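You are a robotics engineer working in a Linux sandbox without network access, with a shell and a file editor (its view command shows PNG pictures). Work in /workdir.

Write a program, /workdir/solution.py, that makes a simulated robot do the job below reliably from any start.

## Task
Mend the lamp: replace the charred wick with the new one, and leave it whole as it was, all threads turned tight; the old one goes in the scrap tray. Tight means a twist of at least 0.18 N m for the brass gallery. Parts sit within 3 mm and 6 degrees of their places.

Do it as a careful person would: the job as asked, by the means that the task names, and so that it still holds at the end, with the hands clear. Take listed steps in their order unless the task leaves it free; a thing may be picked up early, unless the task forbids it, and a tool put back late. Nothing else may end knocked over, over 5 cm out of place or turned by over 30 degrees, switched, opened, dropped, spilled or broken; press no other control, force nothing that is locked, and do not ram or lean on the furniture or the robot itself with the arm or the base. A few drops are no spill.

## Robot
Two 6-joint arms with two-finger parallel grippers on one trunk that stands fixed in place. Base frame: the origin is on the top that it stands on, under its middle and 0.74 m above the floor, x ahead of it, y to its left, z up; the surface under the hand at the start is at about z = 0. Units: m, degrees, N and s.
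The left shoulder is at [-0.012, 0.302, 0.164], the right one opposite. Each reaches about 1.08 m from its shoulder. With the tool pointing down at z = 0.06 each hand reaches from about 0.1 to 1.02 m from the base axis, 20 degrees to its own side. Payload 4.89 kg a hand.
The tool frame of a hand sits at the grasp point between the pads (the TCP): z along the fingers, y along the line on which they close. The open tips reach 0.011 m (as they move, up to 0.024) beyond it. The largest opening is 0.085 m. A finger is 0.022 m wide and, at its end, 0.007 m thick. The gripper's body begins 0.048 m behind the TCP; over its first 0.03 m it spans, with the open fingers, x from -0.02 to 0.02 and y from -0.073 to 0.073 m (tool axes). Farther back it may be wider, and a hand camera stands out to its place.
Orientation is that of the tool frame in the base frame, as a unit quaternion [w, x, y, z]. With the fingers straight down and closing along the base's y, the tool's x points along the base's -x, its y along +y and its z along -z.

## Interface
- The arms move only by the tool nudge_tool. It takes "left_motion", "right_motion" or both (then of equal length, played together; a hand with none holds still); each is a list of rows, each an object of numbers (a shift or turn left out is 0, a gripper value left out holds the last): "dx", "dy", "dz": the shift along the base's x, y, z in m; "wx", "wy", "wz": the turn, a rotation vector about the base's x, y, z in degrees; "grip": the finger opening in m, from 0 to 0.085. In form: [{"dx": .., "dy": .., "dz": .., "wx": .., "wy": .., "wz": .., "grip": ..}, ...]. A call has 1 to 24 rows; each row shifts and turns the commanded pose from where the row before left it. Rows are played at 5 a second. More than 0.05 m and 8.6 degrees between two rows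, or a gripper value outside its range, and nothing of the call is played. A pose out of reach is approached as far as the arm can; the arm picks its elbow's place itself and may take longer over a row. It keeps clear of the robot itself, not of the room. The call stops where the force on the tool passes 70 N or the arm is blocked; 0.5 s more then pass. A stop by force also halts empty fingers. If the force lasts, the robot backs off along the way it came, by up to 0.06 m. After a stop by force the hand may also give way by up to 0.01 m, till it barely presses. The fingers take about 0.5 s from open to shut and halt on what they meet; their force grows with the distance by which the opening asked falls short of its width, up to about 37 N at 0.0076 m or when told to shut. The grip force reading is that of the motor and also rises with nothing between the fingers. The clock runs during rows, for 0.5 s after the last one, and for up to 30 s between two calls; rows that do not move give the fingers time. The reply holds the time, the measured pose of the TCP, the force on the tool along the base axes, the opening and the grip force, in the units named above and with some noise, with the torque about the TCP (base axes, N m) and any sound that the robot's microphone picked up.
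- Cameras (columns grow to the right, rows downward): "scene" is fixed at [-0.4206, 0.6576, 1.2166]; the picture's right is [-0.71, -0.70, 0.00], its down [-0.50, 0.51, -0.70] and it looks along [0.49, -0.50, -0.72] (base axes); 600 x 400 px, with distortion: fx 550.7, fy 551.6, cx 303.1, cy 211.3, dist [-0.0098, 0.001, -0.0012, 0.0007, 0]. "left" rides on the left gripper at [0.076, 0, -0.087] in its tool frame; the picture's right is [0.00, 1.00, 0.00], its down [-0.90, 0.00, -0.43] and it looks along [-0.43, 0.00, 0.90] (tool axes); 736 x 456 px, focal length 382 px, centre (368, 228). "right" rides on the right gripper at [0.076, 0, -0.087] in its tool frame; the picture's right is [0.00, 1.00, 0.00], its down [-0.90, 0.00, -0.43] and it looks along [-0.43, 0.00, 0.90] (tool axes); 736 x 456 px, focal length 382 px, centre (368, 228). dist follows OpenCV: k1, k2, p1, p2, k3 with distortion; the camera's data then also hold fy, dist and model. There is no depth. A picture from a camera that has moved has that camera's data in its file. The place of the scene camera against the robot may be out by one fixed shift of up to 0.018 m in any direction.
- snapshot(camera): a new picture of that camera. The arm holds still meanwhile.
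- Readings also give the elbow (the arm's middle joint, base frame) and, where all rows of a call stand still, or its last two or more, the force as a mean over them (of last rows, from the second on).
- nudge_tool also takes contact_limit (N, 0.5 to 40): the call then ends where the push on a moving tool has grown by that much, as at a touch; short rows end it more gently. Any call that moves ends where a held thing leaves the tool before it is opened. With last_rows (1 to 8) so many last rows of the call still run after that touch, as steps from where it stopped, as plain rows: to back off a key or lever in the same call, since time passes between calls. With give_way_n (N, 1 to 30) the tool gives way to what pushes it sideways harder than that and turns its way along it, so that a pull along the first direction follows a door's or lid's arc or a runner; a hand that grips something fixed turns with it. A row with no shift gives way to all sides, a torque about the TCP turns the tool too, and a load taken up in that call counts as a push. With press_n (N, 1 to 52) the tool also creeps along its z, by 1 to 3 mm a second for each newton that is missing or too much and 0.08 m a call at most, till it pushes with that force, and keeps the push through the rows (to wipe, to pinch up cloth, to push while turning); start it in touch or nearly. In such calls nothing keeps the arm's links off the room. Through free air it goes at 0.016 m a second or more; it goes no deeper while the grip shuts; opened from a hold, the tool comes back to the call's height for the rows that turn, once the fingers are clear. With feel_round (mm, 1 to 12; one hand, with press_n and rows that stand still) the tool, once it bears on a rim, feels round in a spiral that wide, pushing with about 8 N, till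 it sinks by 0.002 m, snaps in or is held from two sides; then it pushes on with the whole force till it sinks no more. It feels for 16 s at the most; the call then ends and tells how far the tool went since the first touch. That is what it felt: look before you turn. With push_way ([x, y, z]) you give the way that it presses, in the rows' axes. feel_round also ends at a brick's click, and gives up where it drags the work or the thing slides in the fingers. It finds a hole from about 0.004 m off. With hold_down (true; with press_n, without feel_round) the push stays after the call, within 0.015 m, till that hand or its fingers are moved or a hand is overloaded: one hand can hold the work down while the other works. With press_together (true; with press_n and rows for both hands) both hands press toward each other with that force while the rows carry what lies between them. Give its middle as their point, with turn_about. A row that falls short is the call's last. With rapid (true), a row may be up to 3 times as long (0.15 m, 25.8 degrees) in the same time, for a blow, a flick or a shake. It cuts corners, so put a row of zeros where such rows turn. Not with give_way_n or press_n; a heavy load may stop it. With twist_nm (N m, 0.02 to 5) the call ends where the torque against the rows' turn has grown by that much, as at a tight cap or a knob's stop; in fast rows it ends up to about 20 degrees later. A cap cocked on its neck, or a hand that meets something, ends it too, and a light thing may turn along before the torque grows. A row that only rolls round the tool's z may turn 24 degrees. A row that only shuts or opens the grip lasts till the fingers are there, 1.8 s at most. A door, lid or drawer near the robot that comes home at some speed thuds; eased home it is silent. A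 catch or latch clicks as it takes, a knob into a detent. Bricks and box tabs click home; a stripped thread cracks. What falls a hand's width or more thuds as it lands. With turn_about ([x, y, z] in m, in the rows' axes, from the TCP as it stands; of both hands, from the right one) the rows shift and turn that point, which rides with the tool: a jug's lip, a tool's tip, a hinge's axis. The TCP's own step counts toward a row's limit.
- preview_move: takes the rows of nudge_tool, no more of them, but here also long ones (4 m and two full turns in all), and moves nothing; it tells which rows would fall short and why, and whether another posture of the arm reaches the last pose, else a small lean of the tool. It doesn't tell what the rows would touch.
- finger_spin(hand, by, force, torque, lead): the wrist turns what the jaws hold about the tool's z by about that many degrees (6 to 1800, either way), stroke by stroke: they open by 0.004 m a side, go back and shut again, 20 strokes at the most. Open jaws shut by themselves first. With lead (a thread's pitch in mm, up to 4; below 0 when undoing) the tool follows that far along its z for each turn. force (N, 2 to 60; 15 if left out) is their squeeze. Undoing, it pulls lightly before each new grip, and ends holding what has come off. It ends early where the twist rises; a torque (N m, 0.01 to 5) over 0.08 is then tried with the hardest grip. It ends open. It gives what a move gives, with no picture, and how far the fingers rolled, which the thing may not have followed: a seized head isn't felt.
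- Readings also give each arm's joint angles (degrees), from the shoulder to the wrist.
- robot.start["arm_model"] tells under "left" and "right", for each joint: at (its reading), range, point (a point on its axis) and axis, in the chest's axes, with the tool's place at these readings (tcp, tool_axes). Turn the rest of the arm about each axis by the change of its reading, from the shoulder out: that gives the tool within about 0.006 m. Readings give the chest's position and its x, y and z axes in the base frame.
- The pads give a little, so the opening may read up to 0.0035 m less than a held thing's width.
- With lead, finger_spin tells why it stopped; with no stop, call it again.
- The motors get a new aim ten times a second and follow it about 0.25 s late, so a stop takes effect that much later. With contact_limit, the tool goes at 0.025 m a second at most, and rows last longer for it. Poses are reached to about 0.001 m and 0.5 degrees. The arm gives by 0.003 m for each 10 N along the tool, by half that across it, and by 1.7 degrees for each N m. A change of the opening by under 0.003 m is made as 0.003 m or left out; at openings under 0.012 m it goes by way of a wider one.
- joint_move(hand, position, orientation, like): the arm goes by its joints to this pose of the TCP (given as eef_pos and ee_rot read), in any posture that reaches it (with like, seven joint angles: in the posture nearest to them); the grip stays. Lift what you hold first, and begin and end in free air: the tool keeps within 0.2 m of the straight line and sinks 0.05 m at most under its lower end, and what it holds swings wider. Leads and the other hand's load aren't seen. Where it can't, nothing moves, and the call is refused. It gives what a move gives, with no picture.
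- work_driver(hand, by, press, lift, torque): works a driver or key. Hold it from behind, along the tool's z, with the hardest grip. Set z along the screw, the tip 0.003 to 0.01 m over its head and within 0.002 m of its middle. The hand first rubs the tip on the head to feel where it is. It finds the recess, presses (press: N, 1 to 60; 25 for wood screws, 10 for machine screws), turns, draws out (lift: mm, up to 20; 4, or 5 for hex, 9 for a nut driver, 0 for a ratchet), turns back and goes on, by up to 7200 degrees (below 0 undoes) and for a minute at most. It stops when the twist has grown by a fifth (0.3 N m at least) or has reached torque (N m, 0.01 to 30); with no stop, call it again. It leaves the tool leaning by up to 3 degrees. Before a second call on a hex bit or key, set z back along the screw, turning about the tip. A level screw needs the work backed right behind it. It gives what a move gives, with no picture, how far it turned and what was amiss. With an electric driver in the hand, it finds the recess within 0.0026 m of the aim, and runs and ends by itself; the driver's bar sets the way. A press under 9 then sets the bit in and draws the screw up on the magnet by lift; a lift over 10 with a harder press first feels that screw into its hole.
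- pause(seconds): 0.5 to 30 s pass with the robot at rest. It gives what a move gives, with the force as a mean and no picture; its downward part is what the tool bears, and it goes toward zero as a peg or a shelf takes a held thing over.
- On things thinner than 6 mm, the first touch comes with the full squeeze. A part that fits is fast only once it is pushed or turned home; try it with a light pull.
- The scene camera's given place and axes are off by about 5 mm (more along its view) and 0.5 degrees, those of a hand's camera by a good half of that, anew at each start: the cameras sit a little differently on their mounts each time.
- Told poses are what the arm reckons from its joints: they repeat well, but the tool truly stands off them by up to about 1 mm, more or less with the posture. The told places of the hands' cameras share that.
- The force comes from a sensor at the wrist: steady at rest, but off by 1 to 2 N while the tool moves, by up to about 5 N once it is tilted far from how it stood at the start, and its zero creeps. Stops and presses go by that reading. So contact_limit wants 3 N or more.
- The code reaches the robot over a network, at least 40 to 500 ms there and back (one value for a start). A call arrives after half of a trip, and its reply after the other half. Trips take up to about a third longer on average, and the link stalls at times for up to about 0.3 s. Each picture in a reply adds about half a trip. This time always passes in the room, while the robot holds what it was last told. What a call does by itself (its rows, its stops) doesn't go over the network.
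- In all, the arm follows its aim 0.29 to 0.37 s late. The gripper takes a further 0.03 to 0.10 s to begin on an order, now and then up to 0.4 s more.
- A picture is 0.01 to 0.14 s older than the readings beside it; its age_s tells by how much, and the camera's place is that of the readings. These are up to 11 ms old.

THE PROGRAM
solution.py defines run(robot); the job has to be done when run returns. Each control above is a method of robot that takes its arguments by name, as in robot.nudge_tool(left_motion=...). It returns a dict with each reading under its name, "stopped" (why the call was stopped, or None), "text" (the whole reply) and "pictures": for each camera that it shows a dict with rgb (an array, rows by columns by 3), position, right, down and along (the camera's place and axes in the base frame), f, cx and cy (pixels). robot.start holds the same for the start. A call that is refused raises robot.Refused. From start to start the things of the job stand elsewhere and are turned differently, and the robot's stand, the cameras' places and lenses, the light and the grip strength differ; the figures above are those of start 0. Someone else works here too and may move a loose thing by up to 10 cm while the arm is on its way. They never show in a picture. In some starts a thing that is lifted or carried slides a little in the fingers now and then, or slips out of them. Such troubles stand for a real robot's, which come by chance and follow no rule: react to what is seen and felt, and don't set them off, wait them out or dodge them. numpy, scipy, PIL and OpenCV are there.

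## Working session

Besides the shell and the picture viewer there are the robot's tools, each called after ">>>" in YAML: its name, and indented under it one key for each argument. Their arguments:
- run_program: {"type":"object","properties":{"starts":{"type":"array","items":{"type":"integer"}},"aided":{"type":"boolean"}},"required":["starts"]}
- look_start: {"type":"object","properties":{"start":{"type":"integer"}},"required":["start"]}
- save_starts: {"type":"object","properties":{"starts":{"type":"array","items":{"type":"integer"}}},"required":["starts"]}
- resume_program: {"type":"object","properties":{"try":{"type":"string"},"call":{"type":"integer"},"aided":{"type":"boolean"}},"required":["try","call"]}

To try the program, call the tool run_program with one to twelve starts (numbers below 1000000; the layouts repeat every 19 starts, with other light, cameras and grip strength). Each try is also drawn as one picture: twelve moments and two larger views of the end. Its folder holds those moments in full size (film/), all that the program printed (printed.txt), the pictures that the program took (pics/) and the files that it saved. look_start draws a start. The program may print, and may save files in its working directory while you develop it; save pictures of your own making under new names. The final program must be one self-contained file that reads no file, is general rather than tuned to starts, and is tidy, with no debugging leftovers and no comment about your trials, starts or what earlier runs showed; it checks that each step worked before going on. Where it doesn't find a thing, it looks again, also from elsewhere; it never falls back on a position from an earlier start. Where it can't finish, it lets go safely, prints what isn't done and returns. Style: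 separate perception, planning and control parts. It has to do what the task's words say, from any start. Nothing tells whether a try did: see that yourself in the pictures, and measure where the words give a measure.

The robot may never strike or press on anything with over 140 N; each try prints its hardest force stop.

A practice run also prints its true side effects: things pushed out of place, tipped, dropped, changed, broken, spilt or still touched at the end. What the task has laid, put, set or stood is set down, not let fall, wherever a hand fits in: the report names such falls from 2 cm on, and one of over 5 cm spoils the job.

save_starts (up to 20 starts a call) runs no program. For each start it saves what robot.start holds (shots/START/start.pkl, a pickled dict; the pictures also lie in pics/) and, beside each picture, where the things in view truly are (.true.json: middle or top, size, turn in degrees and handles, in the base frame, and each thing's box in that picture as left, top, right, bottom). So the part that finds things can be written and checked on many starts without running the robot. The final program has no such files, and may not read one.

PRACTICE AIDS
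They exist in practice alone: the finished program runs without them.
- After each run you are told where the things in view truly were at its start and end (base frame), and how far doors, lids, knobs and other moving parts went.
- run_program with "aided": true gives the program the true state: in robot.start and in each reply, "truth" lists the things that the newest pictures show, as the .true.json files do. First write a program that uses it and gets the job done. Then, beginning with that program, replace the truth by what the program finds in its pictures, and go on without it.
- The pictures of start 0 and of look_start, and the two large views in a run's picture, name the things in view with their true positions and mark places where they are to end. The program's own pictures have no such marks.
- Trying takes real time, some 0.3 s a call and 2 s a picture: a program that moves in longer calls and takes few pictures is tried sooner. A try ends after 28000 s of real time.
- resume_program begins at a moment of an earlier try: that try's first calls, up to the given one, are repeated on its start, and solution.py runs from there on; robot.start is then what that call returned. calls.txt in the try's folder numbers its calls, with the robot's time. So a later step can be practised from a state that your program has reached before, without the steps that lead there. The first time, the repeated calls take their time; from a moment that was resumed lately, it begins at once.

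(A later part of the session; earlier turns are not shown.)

View /workdir/viz/a.png

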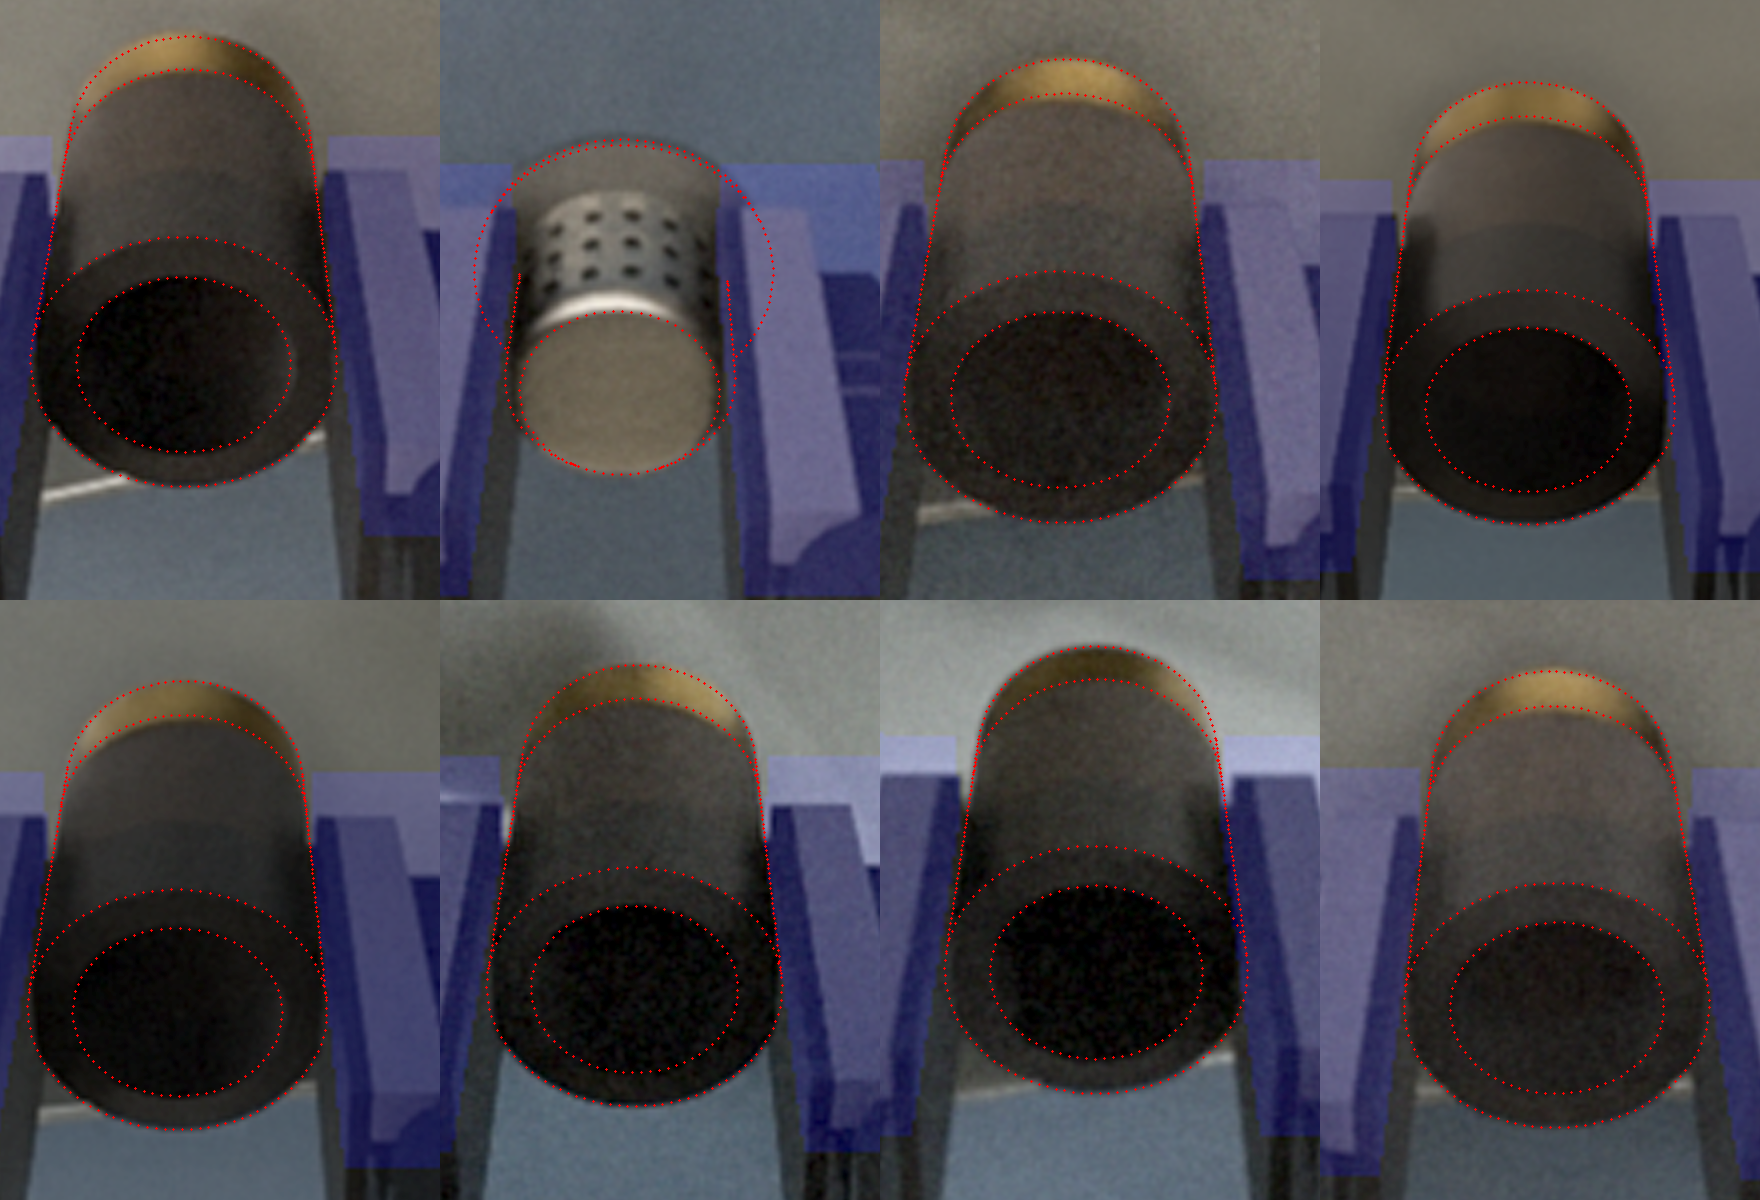

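```bash
cd /workdir; ls; cat mk.sh; wc -l src/*; cat src/a_head.py src/b_things.py
```

```text
dev_aim.py
dev_ba.py
dev_col.py
dev_core.py
dev_dims.py
dev_eval.py
dev_map.py
devlib.py
ex1.py
ex10.py
ex11.py
ex12.py
ex13.py
ex2.py
ex3.py
ex4.py
ex5.py
ex6.py
ex7.py
ex8.py
ex9.py
exlib.py
mk.sh
pics
runs
shots
solution.py
src
start0
t1.py
t2.py
t3.py
t4.py
viz
#!/bin/bash
cd /workdir
if [ "$1" = final ]; then cat src/[a-f]_*.py > solution.py; else cat src/[a-f]_*.py src/z_debug.py > solution.py; fi
python -c "import solution"
  107 src/a_head.py
  139 src/b_things.py
  295 src/c_percep.py
  224 src/d_plan.py
  122 src/e_ctrl.py
  376 src/f_job.py
   68 src/z_debug.py
 1331 total
"""Mend the oil lamp: take it apart, change the wick and build it up again.

The file has four parts: what the things look like, perception, planning and
control, followed by the job that ties them together. Lengths are in metres,
angles in degrees, and places in the robot's base frame.
"""
import copy
from dataclasses import dataclass
from functools import lru_cache

import cv2
import numpy as np
from scipy.spatial.transform import Rotation

UP = np.array([0.0, 0.0, 1.0])


def unit(v):
    return v / np.linalg.norm(v, axis=-1, keepdims=True)


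def heading(degrees):
    """The level unit vector at this angle from the base's x axis."""
    a = np.radians(degrees)
    return np.array([np.cos(a), np.sin(a), 0.0])


def bearing(v):
    """The angle of a vector from the base's x axis, seen from above."""
    return float(np.degrees(np.arctan2(v[1], v[0])))


def wrap(degrees):
    return (degrees + 180.0) % 360.0 - 180.0


def turn(vector):
    """The rotation matrix of a rotation vector in degrees."""
    return Rotation.from_rotvec(vector, degrees=True).as_matrix()


def level(p, z=0.0):
    """The point at height z straight above or below p."""
    return np.array([p[0], p[1], z], float)


def tipped(axis):
    """The shortest rotation that takes the upright direction to this axis."""
    hinge = np.cross(UP, axis)
    sine = np.linalg.norm(hinge)
    if sine < 1e-9:
        return np.eye(3) if axis[2] > 0 else turn([180.0, 0.0, 0.0])
    return turn(hinge / sine * np.degrees(np.arctan2(sine, axis[2])))


def tilt_of(axis):
    return float(np.degrees(np.arccos(np.clip(axis[2], -1.0, 1.0))))


@dataclass
class Pose:
    """Where a round thing is: the middle of its foot and the way its axis points."""
    foot: np.ndarray
    axis: np.ndarray

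    def at(self, height):
        return self.foot + self.axis * height

    def moved(self, change):
        """Shifted by the first three values, and its axis tipped by the last two."""
        return Pose(self.foot + change[:3], unit(self.axis + tipped(self.axis)[:, :2] @ change[3:5]))


def standing(foot):
    return Pose(np.array(foot, float), UP)


@dataclass
class Tool:
    """A pose of a hand: its grasp point, and its axes as columns."""
    position: np.ndarray
    rotation: np.ndarray

    def shifted(self, shift):
        return Tool(self.position + shift, self.rotation)

    def backed(self, distance):
        return self.shifted(-distance * self.rotation[:, 2])

    def following(self, old, new):
        """This pose carried along with a thing that has shifted and turned on the table."""
        spin = turn(UP * (bearing(new.axis) - bearing(old.axis)))
        return Tool(new.foot + spin @ (self.position - old.foot), spin @ self.rotation)

    def to_base(self, pose):
        return Pose(self.position + self.rotation @ pose.foot, self.rotation @ pose.axis)

    def to_tool(self, pose):
        return Pose((pose.foot - self.position) @ self.rotation, pose.axis @ self.rotation)


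def facing(azimuth, lean=0.0):
    """Fingers down with the camera on the side of azimuth; the hand leans over to that side."""
    x = heading(azimuth)
    y = np.cross(-UP, x)
    return turn(-lean * y) @ np.c_[x, y, -UP]


# ---------------------------------------------------------------------------
# The things
# ---------------------------------------------------------------------------

class Shape:
    """A solid of revolution that stands on z = 0.

    An outline runs anticlockwise round a cut through the solid, as corners
    (radius, height) in millimetres. A corner with a third value is a rim that
    shows as a line in pictures. Glass outlines hide nothing behind them.
    """
    CELL = 0.00025

    def __init__(self, *outlines, glass=()):
        self.outlines, self.glass = list(outlines), list(glass)
        loops = [np.array([c[:2] for c in o]) / 1000.0 for o in self.outlines + self.glass]
        self.corners = np.vstack(loops)
        self.sides = np.vstack([np.roll(o, -1, axis=0) - o for o in loops])
        self.sides_before = np.vstack([o - np.roll(o, 1, axis=0) for o in loops])
        self.rims = np.array([len(c) > 2 for o in self.outlines + self.glass for c in o])
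        self.radius, self.height = self.corners.max(axis=0)
        self.outer = cv2.convexHull(self.corners.astype(np.float32))[:, 0]
        solid = np.zeros((int(self.height / self.CELL) + 4, int(self.radius / self.CELL) + 4), np.uint8)
        for loop in loops[:len(self.outlines)]:
            cv2.fillPoly(solid, [np.round(loop / self.CELL).astype(np.int32)], 1)
        self.solid = cv2.erode(solid, np.ones((3, 3), np.uint8)).astype(bool)

    def carrying(self, other, height):
        """This shape with another one standing on its axis at the given height."""
        def raised(outlines):
            return [[(c[0], c[1] + 1000.0 * height) + c[2:] for c in o] for o in outlines]
        return Shape(*self.outlines, *raised(other.outlines), glass=self.glass + raised(other.glass))

    def edges(self, eye, spacing):
        """Points and directions of the rims and contours that show from the eye."""
        points, directions = [], []
        reach, facing = np.hypot(eye[0], eye[1]), np.arctan2(eye[1], eye[0])
        for (r, z), side, before, rim in zip(self.corners, self.sides, self.sides_before, self.rims):
            if r > 0:
                a = np.linspace(0, 2 * np.pi, int(np.clip(2 * np.pi * r / spacing, 24, 144)), endpoint=False)
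                front = [s[1] * (reach * np.cos(a) - r) - s[0] * (eye[2] - z) > 0 for s in (side, before)]
                a = a[(front[0] | front[1]) if rim else (front[0] ^ front[1])] + facing
                points.append(np.c_[r * np.cos(a), r * np.sin(a), np.full(len(a), z)])
                directions.append(np.c_[-np.sin(a), np.cos(a), np.zeros(len(a))])
            count = int(np.linalg.norm(side) / spacing)
            if count and side[1] > 1e-6:
                cosine = (r + side[0] / side[1] * (eye[2] - z)) / max(reach, 1e-6)
                along = (np.arange(count)[:, None] + 0.5) / count * side + (r, z)
                for a in facing + np.arccos(cosine) * np.array([-1, 1]) if abs(cosine) < 1 else ():
                    spin = np.array([[np.cos(a), np.sin(a), 0.0], UP])
                    points.append(along @ spin)
                    directions.append(np.tile(unit(side) @ spin, (count, 1)))
        points, directions = np.vstack(points), np.vstack(directions)
        shown = ~self.hides(points, eye)
        return points[shown], directions[shown]

    def hides(self, points, eye):
        """Whether the solid lies between each point and the eye."""
        steps = np.arange(0.001, np.hypot(2 * self.radius, self.height), 0.0012, dtype=np.float32)
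        rays = unit(eye - points).astype(np.float32)
        way = points.astype(np.float32)[:, None] + rays[:, None] * steps[:, None]
        rows = np.clip(way[..., 2] / self.CELL + 0.5, -1, self.solid.shape[0] - 1)
        columns = np.minimum(np.hypot(way[..., 0], way[..., 1]) / self.CELL + 0.5, self.solid.shape[1] - 1)
        return self.solid[np.floor(rows).astype(int), columns.astype(int)].any(axis=1)

    def hull(self, pose):
        """Points that span the solid in this pose."""
        points = np.vstack([self.outer[:, :1] * heading(a) + self.outer[:, 1:] * UP for a in range(0, 360, 30)])
        return pose.foot + points @ tipped(pose.axis).T

    def resting(self, place, tilt=0.0, yaw=0.0):
        """The pose on a level floor, with its middle over the place and its top tilted towards yaw."""
        sine, cosine = np.sin(np.radians(tilt)), np.cos(np.radians(tilt))
        aside = sine * heading(yaw) if tilt else np.zeros(3)
        return Pose(place - aside * self.height / 2 + UP * (self.outer @ (sine, -cosine)).max(), aside + cosine * UP)

    def distance(self, pose, points):
        """How far each point is from the solid's surface."""
        height = (points - pose.foot) @ pose.axis
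        radius = np.linalg.norm(points - pose.foot - height[:, None] * pose.axis, axis=1)
        offset = np.c_[radius, height][:, None] - self.corners
        share = np.clip((offset * self.sides).sum(axis=2) / (self.sides ** 2).sum(axis=1), 0, 1)
        return np.linalg.norm(offset - share[..., None] * self.sides, axis=2).min(axis=1)


@dataclass(frozen=True, eq=False)
class Part:
    """A part of the lamp that comes off."""
    name: str
    shape: Shape
    seat: float     # height of its foot in the lamp
    hold: float     # height of the hand's grasp point over its foot
    width: float    # its width between the fingers
    weight: float   # in newtons
    colours: tuple  # least and greatest warmth, greenness and lightness, against the table's
    fallen: tuple   # the tilts at which it lies when it has fallen over


RIM = "rim"
FONT = Shape(
    [(0, 0), (59.5, 0), (59.5, 4), (20, 22), (20, 30), (46, 38), (58, 52), (58, 64), (49.3, 77.7), (34, 85),
     (22, 88, RIM), (21.9, 96.8, RIM), (14.3, 96.8, RIM), (14.3, 85), (8, 85), (8, 128.5), (6.5, 130),
     (4.6, 128.3, RIM), (4.6, 100), (0, 100)],
    [(65, 111.8, RIM), (77.7, 111.8), (77.7, 122.5, RIM), (74.9, 122.7, RIM), (73, 119), (73, 115),
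     (64.8, 114.8, RIM)])
SLEEVE = Shape([(8.4, 0), (12, 0, RIM), (12, 7.2, RIM), (12, 36, RIM), (8.4, 36, RIM)])

OLD_WICK = Part("charred wick", SLEEVE, 0.085, 0.042, 0.024, 0.1, ((0.25, -0.1, -4), (1.2, 0.2, 2)), (90,))
NEW_WICK = Part("new wick", SLEEVE, 0.085, 0.042, 0.024, 0.1, ((0.3, -0.05, -1), (0.9, 0.15, 2)), (90,))
GALLERY = Part(
    "gallery",
    Shape([(14, 0), (27, 0, RIM), (26.9, 38, RIM), (24.3, 38, RIM), (23, 35), (23, 25), (17, 25),
           (17, 37.3, RIM), (13, 42.8, RIM), (9.2, 42.8, RIM), (9.2, 18), (14, 16)]),
    0.085, 0.037, 0.054, 1.1, ((0.8, 0.05, -4), (4, 0.8, 2)), (90,))
THIMBLE = Part(
    "thimble",
    Shape([(0, 0), (4, 0), (4, 12), (12.7, 12), (13, 13.6, RIM), (9, 15), (9, 28.5), (7.7, 30.2, RIM), (0, 30.2)]),
    0.118, 0.0415, 0.018, 0.2, ((0.25, -0.05, -1.5), (0.8, 0.15, 2)), (54, 105))
CHIMNEY = Part(
    "chimney",
    Shape(glass=[[(19, 0), (21, 0), (22, 14), (27, 28), (28.4, 40), (24.7, 54), (19.3, 72),
                  (19.4, 135, RIM), (16.2, 135, RIM), (16.2, 72), (25, 40)]]),
    0.110, 0.115, 0.0385, 1.2, ((0.08, -0.02, -0.6), (0.45, 0.1, 0.8)), (95.4,))
SHADE = Part(
    "shade",
    Shape([(68, 0), (72, 0, RIM), (71.6, 12.3), (66.8, 28), (57.3, 44.2), (44, 58), (27.5, 70),
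           (28, 88, RIM), (23.8, 88, RIM), (24.3, 73, RIM), (41, 56), (54, 42), (63, 27)]),
    0.115, 0.093, 0.056, 2.8, ((-1, 0.18, -3), (0.5, 2, 2)), ())

PITCH, THREAD_TURN = 0.002, 1080.0  # the gallery's thread
TRAY_SIZE, TRAY_HEIGHT, TRAY_FLOOR = (0.13, 0.10), 0.025, 0.004
LEAFLET_SIZE, LEAFLET_TOP = (0.42, 0.193), (0.056, 0.265)  # the top edge lies behind the middle


@lru_cache(maxsize=None)
def lamp_with(*parts):
    """The shape of the font with these parts in their seats."""
    return lamp_with(*parts[:-1]).carrying(parts[-1].shape, parts[-1].seat) if parts else FONT
```

```bash
cd /workdir; cat src/c_percep.py
```

```text
# ---------------------------------------------------------------------------
# Perception
# ---------------------------------------------------------------------------

STANDING_SLACK = (0.003, 0.003, 0.0005, 0, 0)
FREE_SLACK = (0.002, 0.002, 0.002, 0.04, 0.04)


class View:
    """A picture with its camera, and what is drawn from it: edges and colours."""

    def __init__(self, picture, mount=np.zeros(6), table_colour=None):
        self.rgb = picture["rgb"]
        self.told_axes = np.array([picture[k] for k in ("right", "down", "along")], float)
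        self.told_eye = np.array(picture["position"], float)
        self.focal = float(picture["f"])
        self.centre = np.array([picture["cx"], picture["cy"]], float) - 0.5
        self.mount_at(mount)
        self.open = np.ones(self.rgb.shape[:2], np.uint8)
        self.open[[0, -1]] = self.open[:, [0, -1]] = 0
        light = cv2.GaussianBlur(np.log(self.rgb.astype(np.float32) + 20.0), (0, 0), 0.7)
        self.slopes = [cv2.Scharr(light, cv2.CV_32F, *order, scale=1 / 32) for order in ((1, 0), (0, 1))]
        self.grain = self._grain()
        red, green, blue = cv2.split(np.log(cv2.GaussianBlur(self.rgb.astype(np.float32), (0, 0), 1.0) + 4.0))
        colours = np.dstack([red - blue, green - (red + blue) / 2, (red + green + blue) / 3])
        self.table_colour = self._table_colour(colours) if table_colour is None else table_colour
        self.colours = colours - self.table_colour
        self.bare = (self.colours[..., 0] < 0.17) & (np.abs(self.colours[..., 1]) < 0.06)

    def _grain(self):
        """For each pixel the doubled angle of the edge there, of length one if it is clear."""
        x, y = self.slopes
        parts = np.dstack([(x * x - y * y).sum(2), (2 * x * y).sum(2), (x * x + y * y).sum(2)])
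        parts /= parts[..., 2:] + 6.0 * np.percentile(parts[::4, ::4, 2], 35) + 1e-6
        return cv2.GaussianBlur(parts[..., :2], (0, 0), 1.0)

    def _table_colour(self, colours):
        """The colour of the blue table top, which fills much of an overview."""
        pixels = colours[self.open > 0]
        pixels = pixels[pixels[:, 1] < 0.15]
        return np.median(pixels[pixels[:, 0] < np.percentile(pixels[:, 0], 8) + 0.15], axis=0)

    def behind(self, bodies):
        """This view without what the bodies hide; each is given by points that span it."""
        view = copy.copy(self)
        view.open = self.open.copy()
        for points in bodies:
            cv2.fillConvexPoly(view.open, cv2.convexHull(self.project(points).astype(np.int32)), 0)
        return view

    def mount_at(self, mount):
        """Corrects the told camera by a shift and a turn, both in its own axes."""
        self.mount = mount
        self.eye = self.told_eye + mount[:3] @ self.told_axes
        self.axes = turn(mount[3:]) @ self.told_axes

    def project(self, points):
        local = (points - self.eye) @ self.axes.T
        return local[..., :2] / np.maximum(local[..., 2:], 1e-3) * self.focal + self.centre

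    def index(self, pixels):
        """Rows and columns of the nearest pixels; those outside fall on the border."""
        rows, columns = self.open.shape
        return (np.clip(pixels[..., 1] + 0.5, 0, rows - 1).astype(int),
                np.clip(pixels[..., 0] + 0.5, 0, columns - 1).astype(int))

    def on_level(self, pixel, height):
        """Where the ray of a pixel meets a level plane."""
        ray = np.r_[(pixel - self.centre) / self.focal, 1.0] @ self.axes
        return self.eye + ray * (height - self.eye[2]) / min(ray[2], -1e-3)

    def outline(self, shape, pose, pixels_apart=2.5):
        """The shape's edges in this picture: points in its own frame, and pixel normals."""
        frame = tipped(pose.axis)
        spacing = pixels_apart * np.linalg.norm(self.eye - pose.at(shape.height / 2)) / self.focal
        points, directions = shape.edges((self.eye - pose.foot) @ frame, spacing)
        world = pose.foot + points @ frame.T
        along = unit(self.project(world + 1e-4 * directions @ frame.T) - self.project(world) + 1e-9)
        return points, np.c_[-along[:, 1], along[:, 0]]

    def nearest_edges(self, pixels, normals, reach):
        """Per pixel the best edge along its normal: how far off it is, and how clear."""
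        steps = np.arange(-reach - 0.25, reach + 0.3, 0.25)
        line = (pixels[:, None] + normals[:, None] * steps[:, None]).astype(np.float32)
        x, y = (cv2.remap(s, line[..., 0], line[..., 1], cv2.INTER_CUBIC) for s in self.slopes)
        nx, ny = normals[:, 0, None, None], normals[:, 1, None, None]
        across, along = np.linalg.norm(x * nx + y * ny, axis=2), np.linalg.norm(y * nx - x * ny, axis=2)
        peak = (across[:, 1:-1] >= across[:, :-2]) & (across[:, 1:-1] > across[:, 2:])
        merit = np.sqrt(across[:, 1:-1]) * peak * np.exp(-0.5 * (steps[1:-1] / reach) ** 2)
        each, best = np.arange(len(pixels)), merit.argmax(axis=1) + 1
        low, top, high = (across[each, best + k] for k in (-1, 0, 1))
        off = steps[best] + 0.125 * np.clip((high - low) / (2 * top - low - high + 1e-9), -1, 1)
        clear = (top ** 2 - along[each, best] ** 2) / (top ** 2 + along[each, best] ** 2 + 0.012 ** 2)
        return off, np.maximum(clear, 0) * (merit.max(axis=1) > 0) * self.open[self.index(pixels)]


def adjust(shape, views, pose, slack, mount_slack=None, reaches=(3.0, 2.0, 1.5, 1.5)):
    """Fits the shape's pose to the edges in the pictures, and the camera's mount if asked.

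    slack holds how far each of the five values of Pose.moved may be off. Returns
    the pose and the share of the shape's edges that the pictures bear out.
    """
    slack = np.r_[slack, [] if mount_slack is None else mount_slack]
    free = np.flatnonzero(slack)
    change = np.zeros(len(slack))
    mount = views[0].mount

    def pixels(values, outlines):
        moved = pose.moved(values)
        for view in views if mount_slack is not None else ():
            view.mount_at(mount + values[5:])
        frame = tipped(moved.axis)
        return [view.project(moved.foot + points @ frame.T) for view, (points, _) in zip(views, outlines)]

    for reach in reaches:
        outlines = [view.outline(shape, pose.moved(change)) for view in views]
        normals = np.vstack([n for _, n in outlines])
        here = pixels(change, outlines)
        off, clear = np.hstack([view.nearest_edges(p, n, reach) for view, p, (_, n) in zip(views, here, outlines)])
        slopes = np.column_stack([
            ((np.vstack(pixels(change + 0.01 * slack[k] * np.eye(len(slack))[k], outlines))
              - np.vstack(here)) * normals).sum(axis=1) * 100 for k in free])
        step = np.zeros(len(free))
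        for _ in range(6):
            weight = 0.3 * clear ** 2 / (1 + ((off - slopes @ step) / (0.35 * reach)) ** 2) ** 2
            step = np.linalg.solve(slopes.T @ (slopes * weight[:, None]) + np.eye(len(free)),
                                   slopes.T @ (weight * off) - change[free] / slack[free])
        change[free] += step * slack[free]
    shown = np.hstack([view.open[view.index(p)] for view, p in zip(views, pixels(change, outlines))])
    borne_out = (clear > 0.6) & (np.abs(off - slopes @ step) < 1.0)
    return pose.moved(change), borne_out.sum() / max(shown.sum(), 0.6 * len(shown), 1)


def edge_scores(view, shape, pose, shifts):
    """How well the shape's edges lie on the picture's, for each shift of the pose."""
    points, normals = view.outline(shape, pose.moved(np.r_[shifts.mean(axis=0), 0, 0]))
    keep = slice(None, None, 1 + len(points) // 160)
    world = (pose.foot + points[keep] @ tipped(pose.axis).T).astype(np.float32)
    nx, ny = normals[keep].T
    where = view.index(view.project(world + shifts[:, None].astype(np.float32)))
    found, shown = view.grain[where], view.open[where]
    agreement = (found[..., 0] * (nx * nx - ny * ny) + found[..., 1] * (2 * nx * ny)) * shown
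    return agreement.sum(axis=1) / np.maximum(shown.sum(axis=1), 0.6 * len(world) + 1)


def search(view, shape, pose, radius):
    """The level shifts of the pose, up to radius, that fit the picture best, as (score, pose)."""
    step = 2.0 * np.linalg.norm(view.eye - pose.at(shape.height)) / view.focal
    ticks = step * np.arange(-int(radius / step), int(radius / step) + 1)
    scores = np.zeros((len(ticks), len(ticks)), np.float32)
    blocks = np.array_split(np.arange(len(ticks)), 1 + len(ticks) // 40)
    for rows in blocks:
        for columns in blocks:
            x, y = np.meshgrid(ticks[rows], ticks[columns], indexing="ij")
            shifts = np.c_[x.ravel(), y.ravel(), np.zeros(x.size)]
            scores[np.ix_(rows, columns)] = edge_scores(view, shape, pose, shifts).reshape(x.shape)
    peaks = np.argwhere(scores == cv2.dilate(scores, np.ones((5, 5), np.uint8)))
    peaks = peaks[np.argsort(-scores[tuple(peaks.T)])]
    return [(scores[i, j], pose.moved(np.array([ticks[i], ticks[j], 0, 0, 0]))) for i, j in peaks[:3]]


def candidates(view, shape, guesses, radius, slack, count=3):
    """The likeliest poses round the guesses, refined, as (pose, share of edges borne out); the best first."""
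    peaks = sorted((peak for guess in guesses for peak in search(view, shape, guess, radius)), key=lambda p: -p[0])
    return sorted((adjust(shape, [view], pose, slack) for _, pose in peaks[:count]), key=lambda fit: -fit[1])


def calibrate(views, shape, guess):
    """The hand camera's true mount, from pictures of one thing taken all round it."""
    seen = [candidates(view, shape, [guess], 0.012, (0.003, 0.003, 0.005, 0, 0), 2)[0][0].foot for view in views]
    rows = np.vstack([np.c_[np.eye(3)[:, :2], -view.told_axes.T] for view in views])
    solution = np.linalg.lstsq(rows, np.hstack(seen), rcond=None)[0]
    for view in views:
        view.mount_at(view.mount + np.r_[solution[2:], 0, 0, 0])
    pose, share = adjust(shape, views, standing(level(solution)), (0.002, 0.002, 0, 0, 0),
                         (0.003, 0.003, 0.003, 0.4, 0.4, 0.4), (4.0, 3.0, 2.0, 1.5, 1.5))
    return views[0].mount, pose, share


def in_fingers(view, tool, shape, held):
    """How a thing sits between the fingers, in the tool's frame, and the share of edges borne out.

    held is how it sat before. Its weight may have drawn it straight down; a knock may also have
    shifted it sideways between the flat pads, or swung it about the closing line.
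    """
    def best_shift(pose, shifts):
        scores = edge_scores(view, shape, pose, shifts)
        return scores.max(), Pose(pose.foot + shifts[scores.argmax()], pose.axis)

    before = tool.to_base(held)
    drops = np.arange(-0.006, shape.height / 2, 0.0005)[:, None] * -UP
    drawn = adjust(shape, [view], best_shift(before, drops)[1], (0.0005, 0.0005, 0.002, 0.015, 0.015))
    shifts = np.vstack([drops[::2] + x * tool.rotation[:, 0] for x in np.arange(-0.008, 0.0081, 0.0005)])
    pads = tool.backed(-0.012).position
    swings = [turn(angle * tool.rotation[:, 1]) for angle in range(-20, 21, 5)]
    guesses = [best_shift(Pose(pads + swing @ (before.foot - pads), swing @ before.axis), shifts) for swing in swings]
    knocked = adjust(shape, [view], max(guesses, key=lambda guess: guess[0])[1], FREE_SLACK)
    pose, share = knocked if knocked[1] > drawn[1] + 0.2 else drawn
    return tool.to_tool(pose), share


def in_lamp(view, part, lamp):
    """The pose of the topmost part in or on its seat, and the share of edges borne out."""
    seat = standing(level(lamp.foot, part.seat))
    rises = np.arange(0, 0.0141, 0.0005)[:, None] * UP
    risen = standing(seat.foot + rises[edge_scores(view, part.shape, seat, rises).argmax()])
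    centred = adjust(part.shape, [view], risen, (0.0007, 0.0007, 0.001, 0.02, 0.02))
    askew = candidates(view, part.shape, [standing(seat.foot + 0.004 * UP)], 0.012, FREE_SLACK)[0]
    return askew if askew[1] > centred[1] + 0.15 else centred


def colour_of(view, shape, pose):
    """The middling colour of what the shape covers in the picture."""
    points, _ = view.outline(shape, pose)
    inside = view.project(pose.foot + points @ tipped(pose.axis).T)
    where = view.index(inside + 0.15 * (inside.mean(axis=0) - inside))
    return np.median(view.colours[where], axis=0)


def sightings(view, part):
    """Rough places on the table of patches that have the part's colour and about its size."""
    low, high = part.colours
    patches = ((view.colours > low) & (view.colours < high)).all(axis=2) & (view.open > 0)
    patches = cv2.morphologyEx(patches.astype(np.uint8), cv2.MORPH_CLOSE, np.ones((3, 3), np.uint8))
    _, _, boxes, middles = cv2.connectedComponentsWithStats(patches)
    size = np.hypot(2 * part.shape.radius, part.shape.height)
    places = []
    for box, middle in zip(boxes[1:], middles[1:]):
        place = view.on_level(middle, part.shape.height / 2)
        scale = (place - view.eye) @ view.axes[2] / view.focal
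        if box[4] * scale ** 2 > 0.06 * size ** 2 and 0.35 * size < box[2:4].max() * scale < 1.7 * size:
            places.append(level(place))
    return places


def recognise(view, part, guesses, radius):
    """The part resting as in one of the guesses and within radius of it, as (pose, share); or None."""
    upright = tilt_of(guesses[0].axis) < 1
    low, high = np.array(part.colours)[:, :2]
    for pose, share in candidates(view, part.shape, guesses, radius, STANDING_SLACK if upright else FREE_SLACK):
        hue = colour_of(view, part.shape, pose)[:2]
        if share > (0.42 if part is CHIMNEY else 0.55) and (hue > low).all() and (hue < high).all():
            return pose, share
    return None


@dataclass
class Rectangle:
    """A footprint on the table; its length lies along yaw."""
    middle: np.ndarray
    yaw: float
    size: tuple

    def local(self, points):
        return (points - self.middle) @ turn(self.yaw * UP)

    def point(self, along, across):
        return self.middle + along * heading(self.yaw) + across * heading(self.yaw + 90)


class TableMap:
    """A level plane seen from above: 1 where bare table showed through it, -1 where not, 0 unseen."""
    CELL = 0.005

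    def __init__(self, views, height=0.0):
        x, y = np.meshgrid(np.arange(-0.2, 0.85, self.CELL), np.arange(-0.9, 0.9, self.CELL), indexing="ij")
        self.points = np.dstack([x, y, np.zeros_like(x)])
        self.cells = np.zeros(x.shape, np.float32)
        for view in views:
            where = view.index(view.project(self.points + height * UP))
            shown = view.open[where] > 0
            self.cells[shown & (self.cells == 0)] = -1
            self.cells[shown & view.bare[where]] = 1
        self.far_edge = x[(self.cells > 0).sum(axis=1) > 40].max(initial=0.0)

    def find_rectangle(self, size, yaws, allowed, open_side=False):
        """The covered rectangle with bare table round it, and how clear it is (2 at best).

        With open_side, the long side to the left of yaw need not border on bare table.
        """
        half = int(np.hypot(*size) / 2 / self.CELL) + 4
        ticks = self.CELL * np.arange(-half, half + 1)
        grid = np.dstack(np.meshgrid(ticks, ticks, [0.0], indexing="ij"))[:, :, :3]
        best = (None, -np.inf)
        for yaw in yaws:
            local = grid @ turn(yaw * UP)
            beyond = (np.abs(local[..., :2]) - np.divide(size, 2)).max(axis=2)
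            counted = local[..., 1] < (0.0 if open_side else np.inf)
            inside, outside = (beyond < 0) & (beyond > -0.03) & counted, (beyond > 0) & (beyond < 0.02) & counted
            scores = cv2.filter2D(self.cells, -1, outside / outside.sum() - inside / inside.sum())
            cell = np.unravel_index(np.where(allowed, scores, -np.inf).argmax(), scores.shape)
            if scores[cell] > best[1]:
                best = (Rectangle(self.points[cell], yaw, size), scores[cell])
        return best
```

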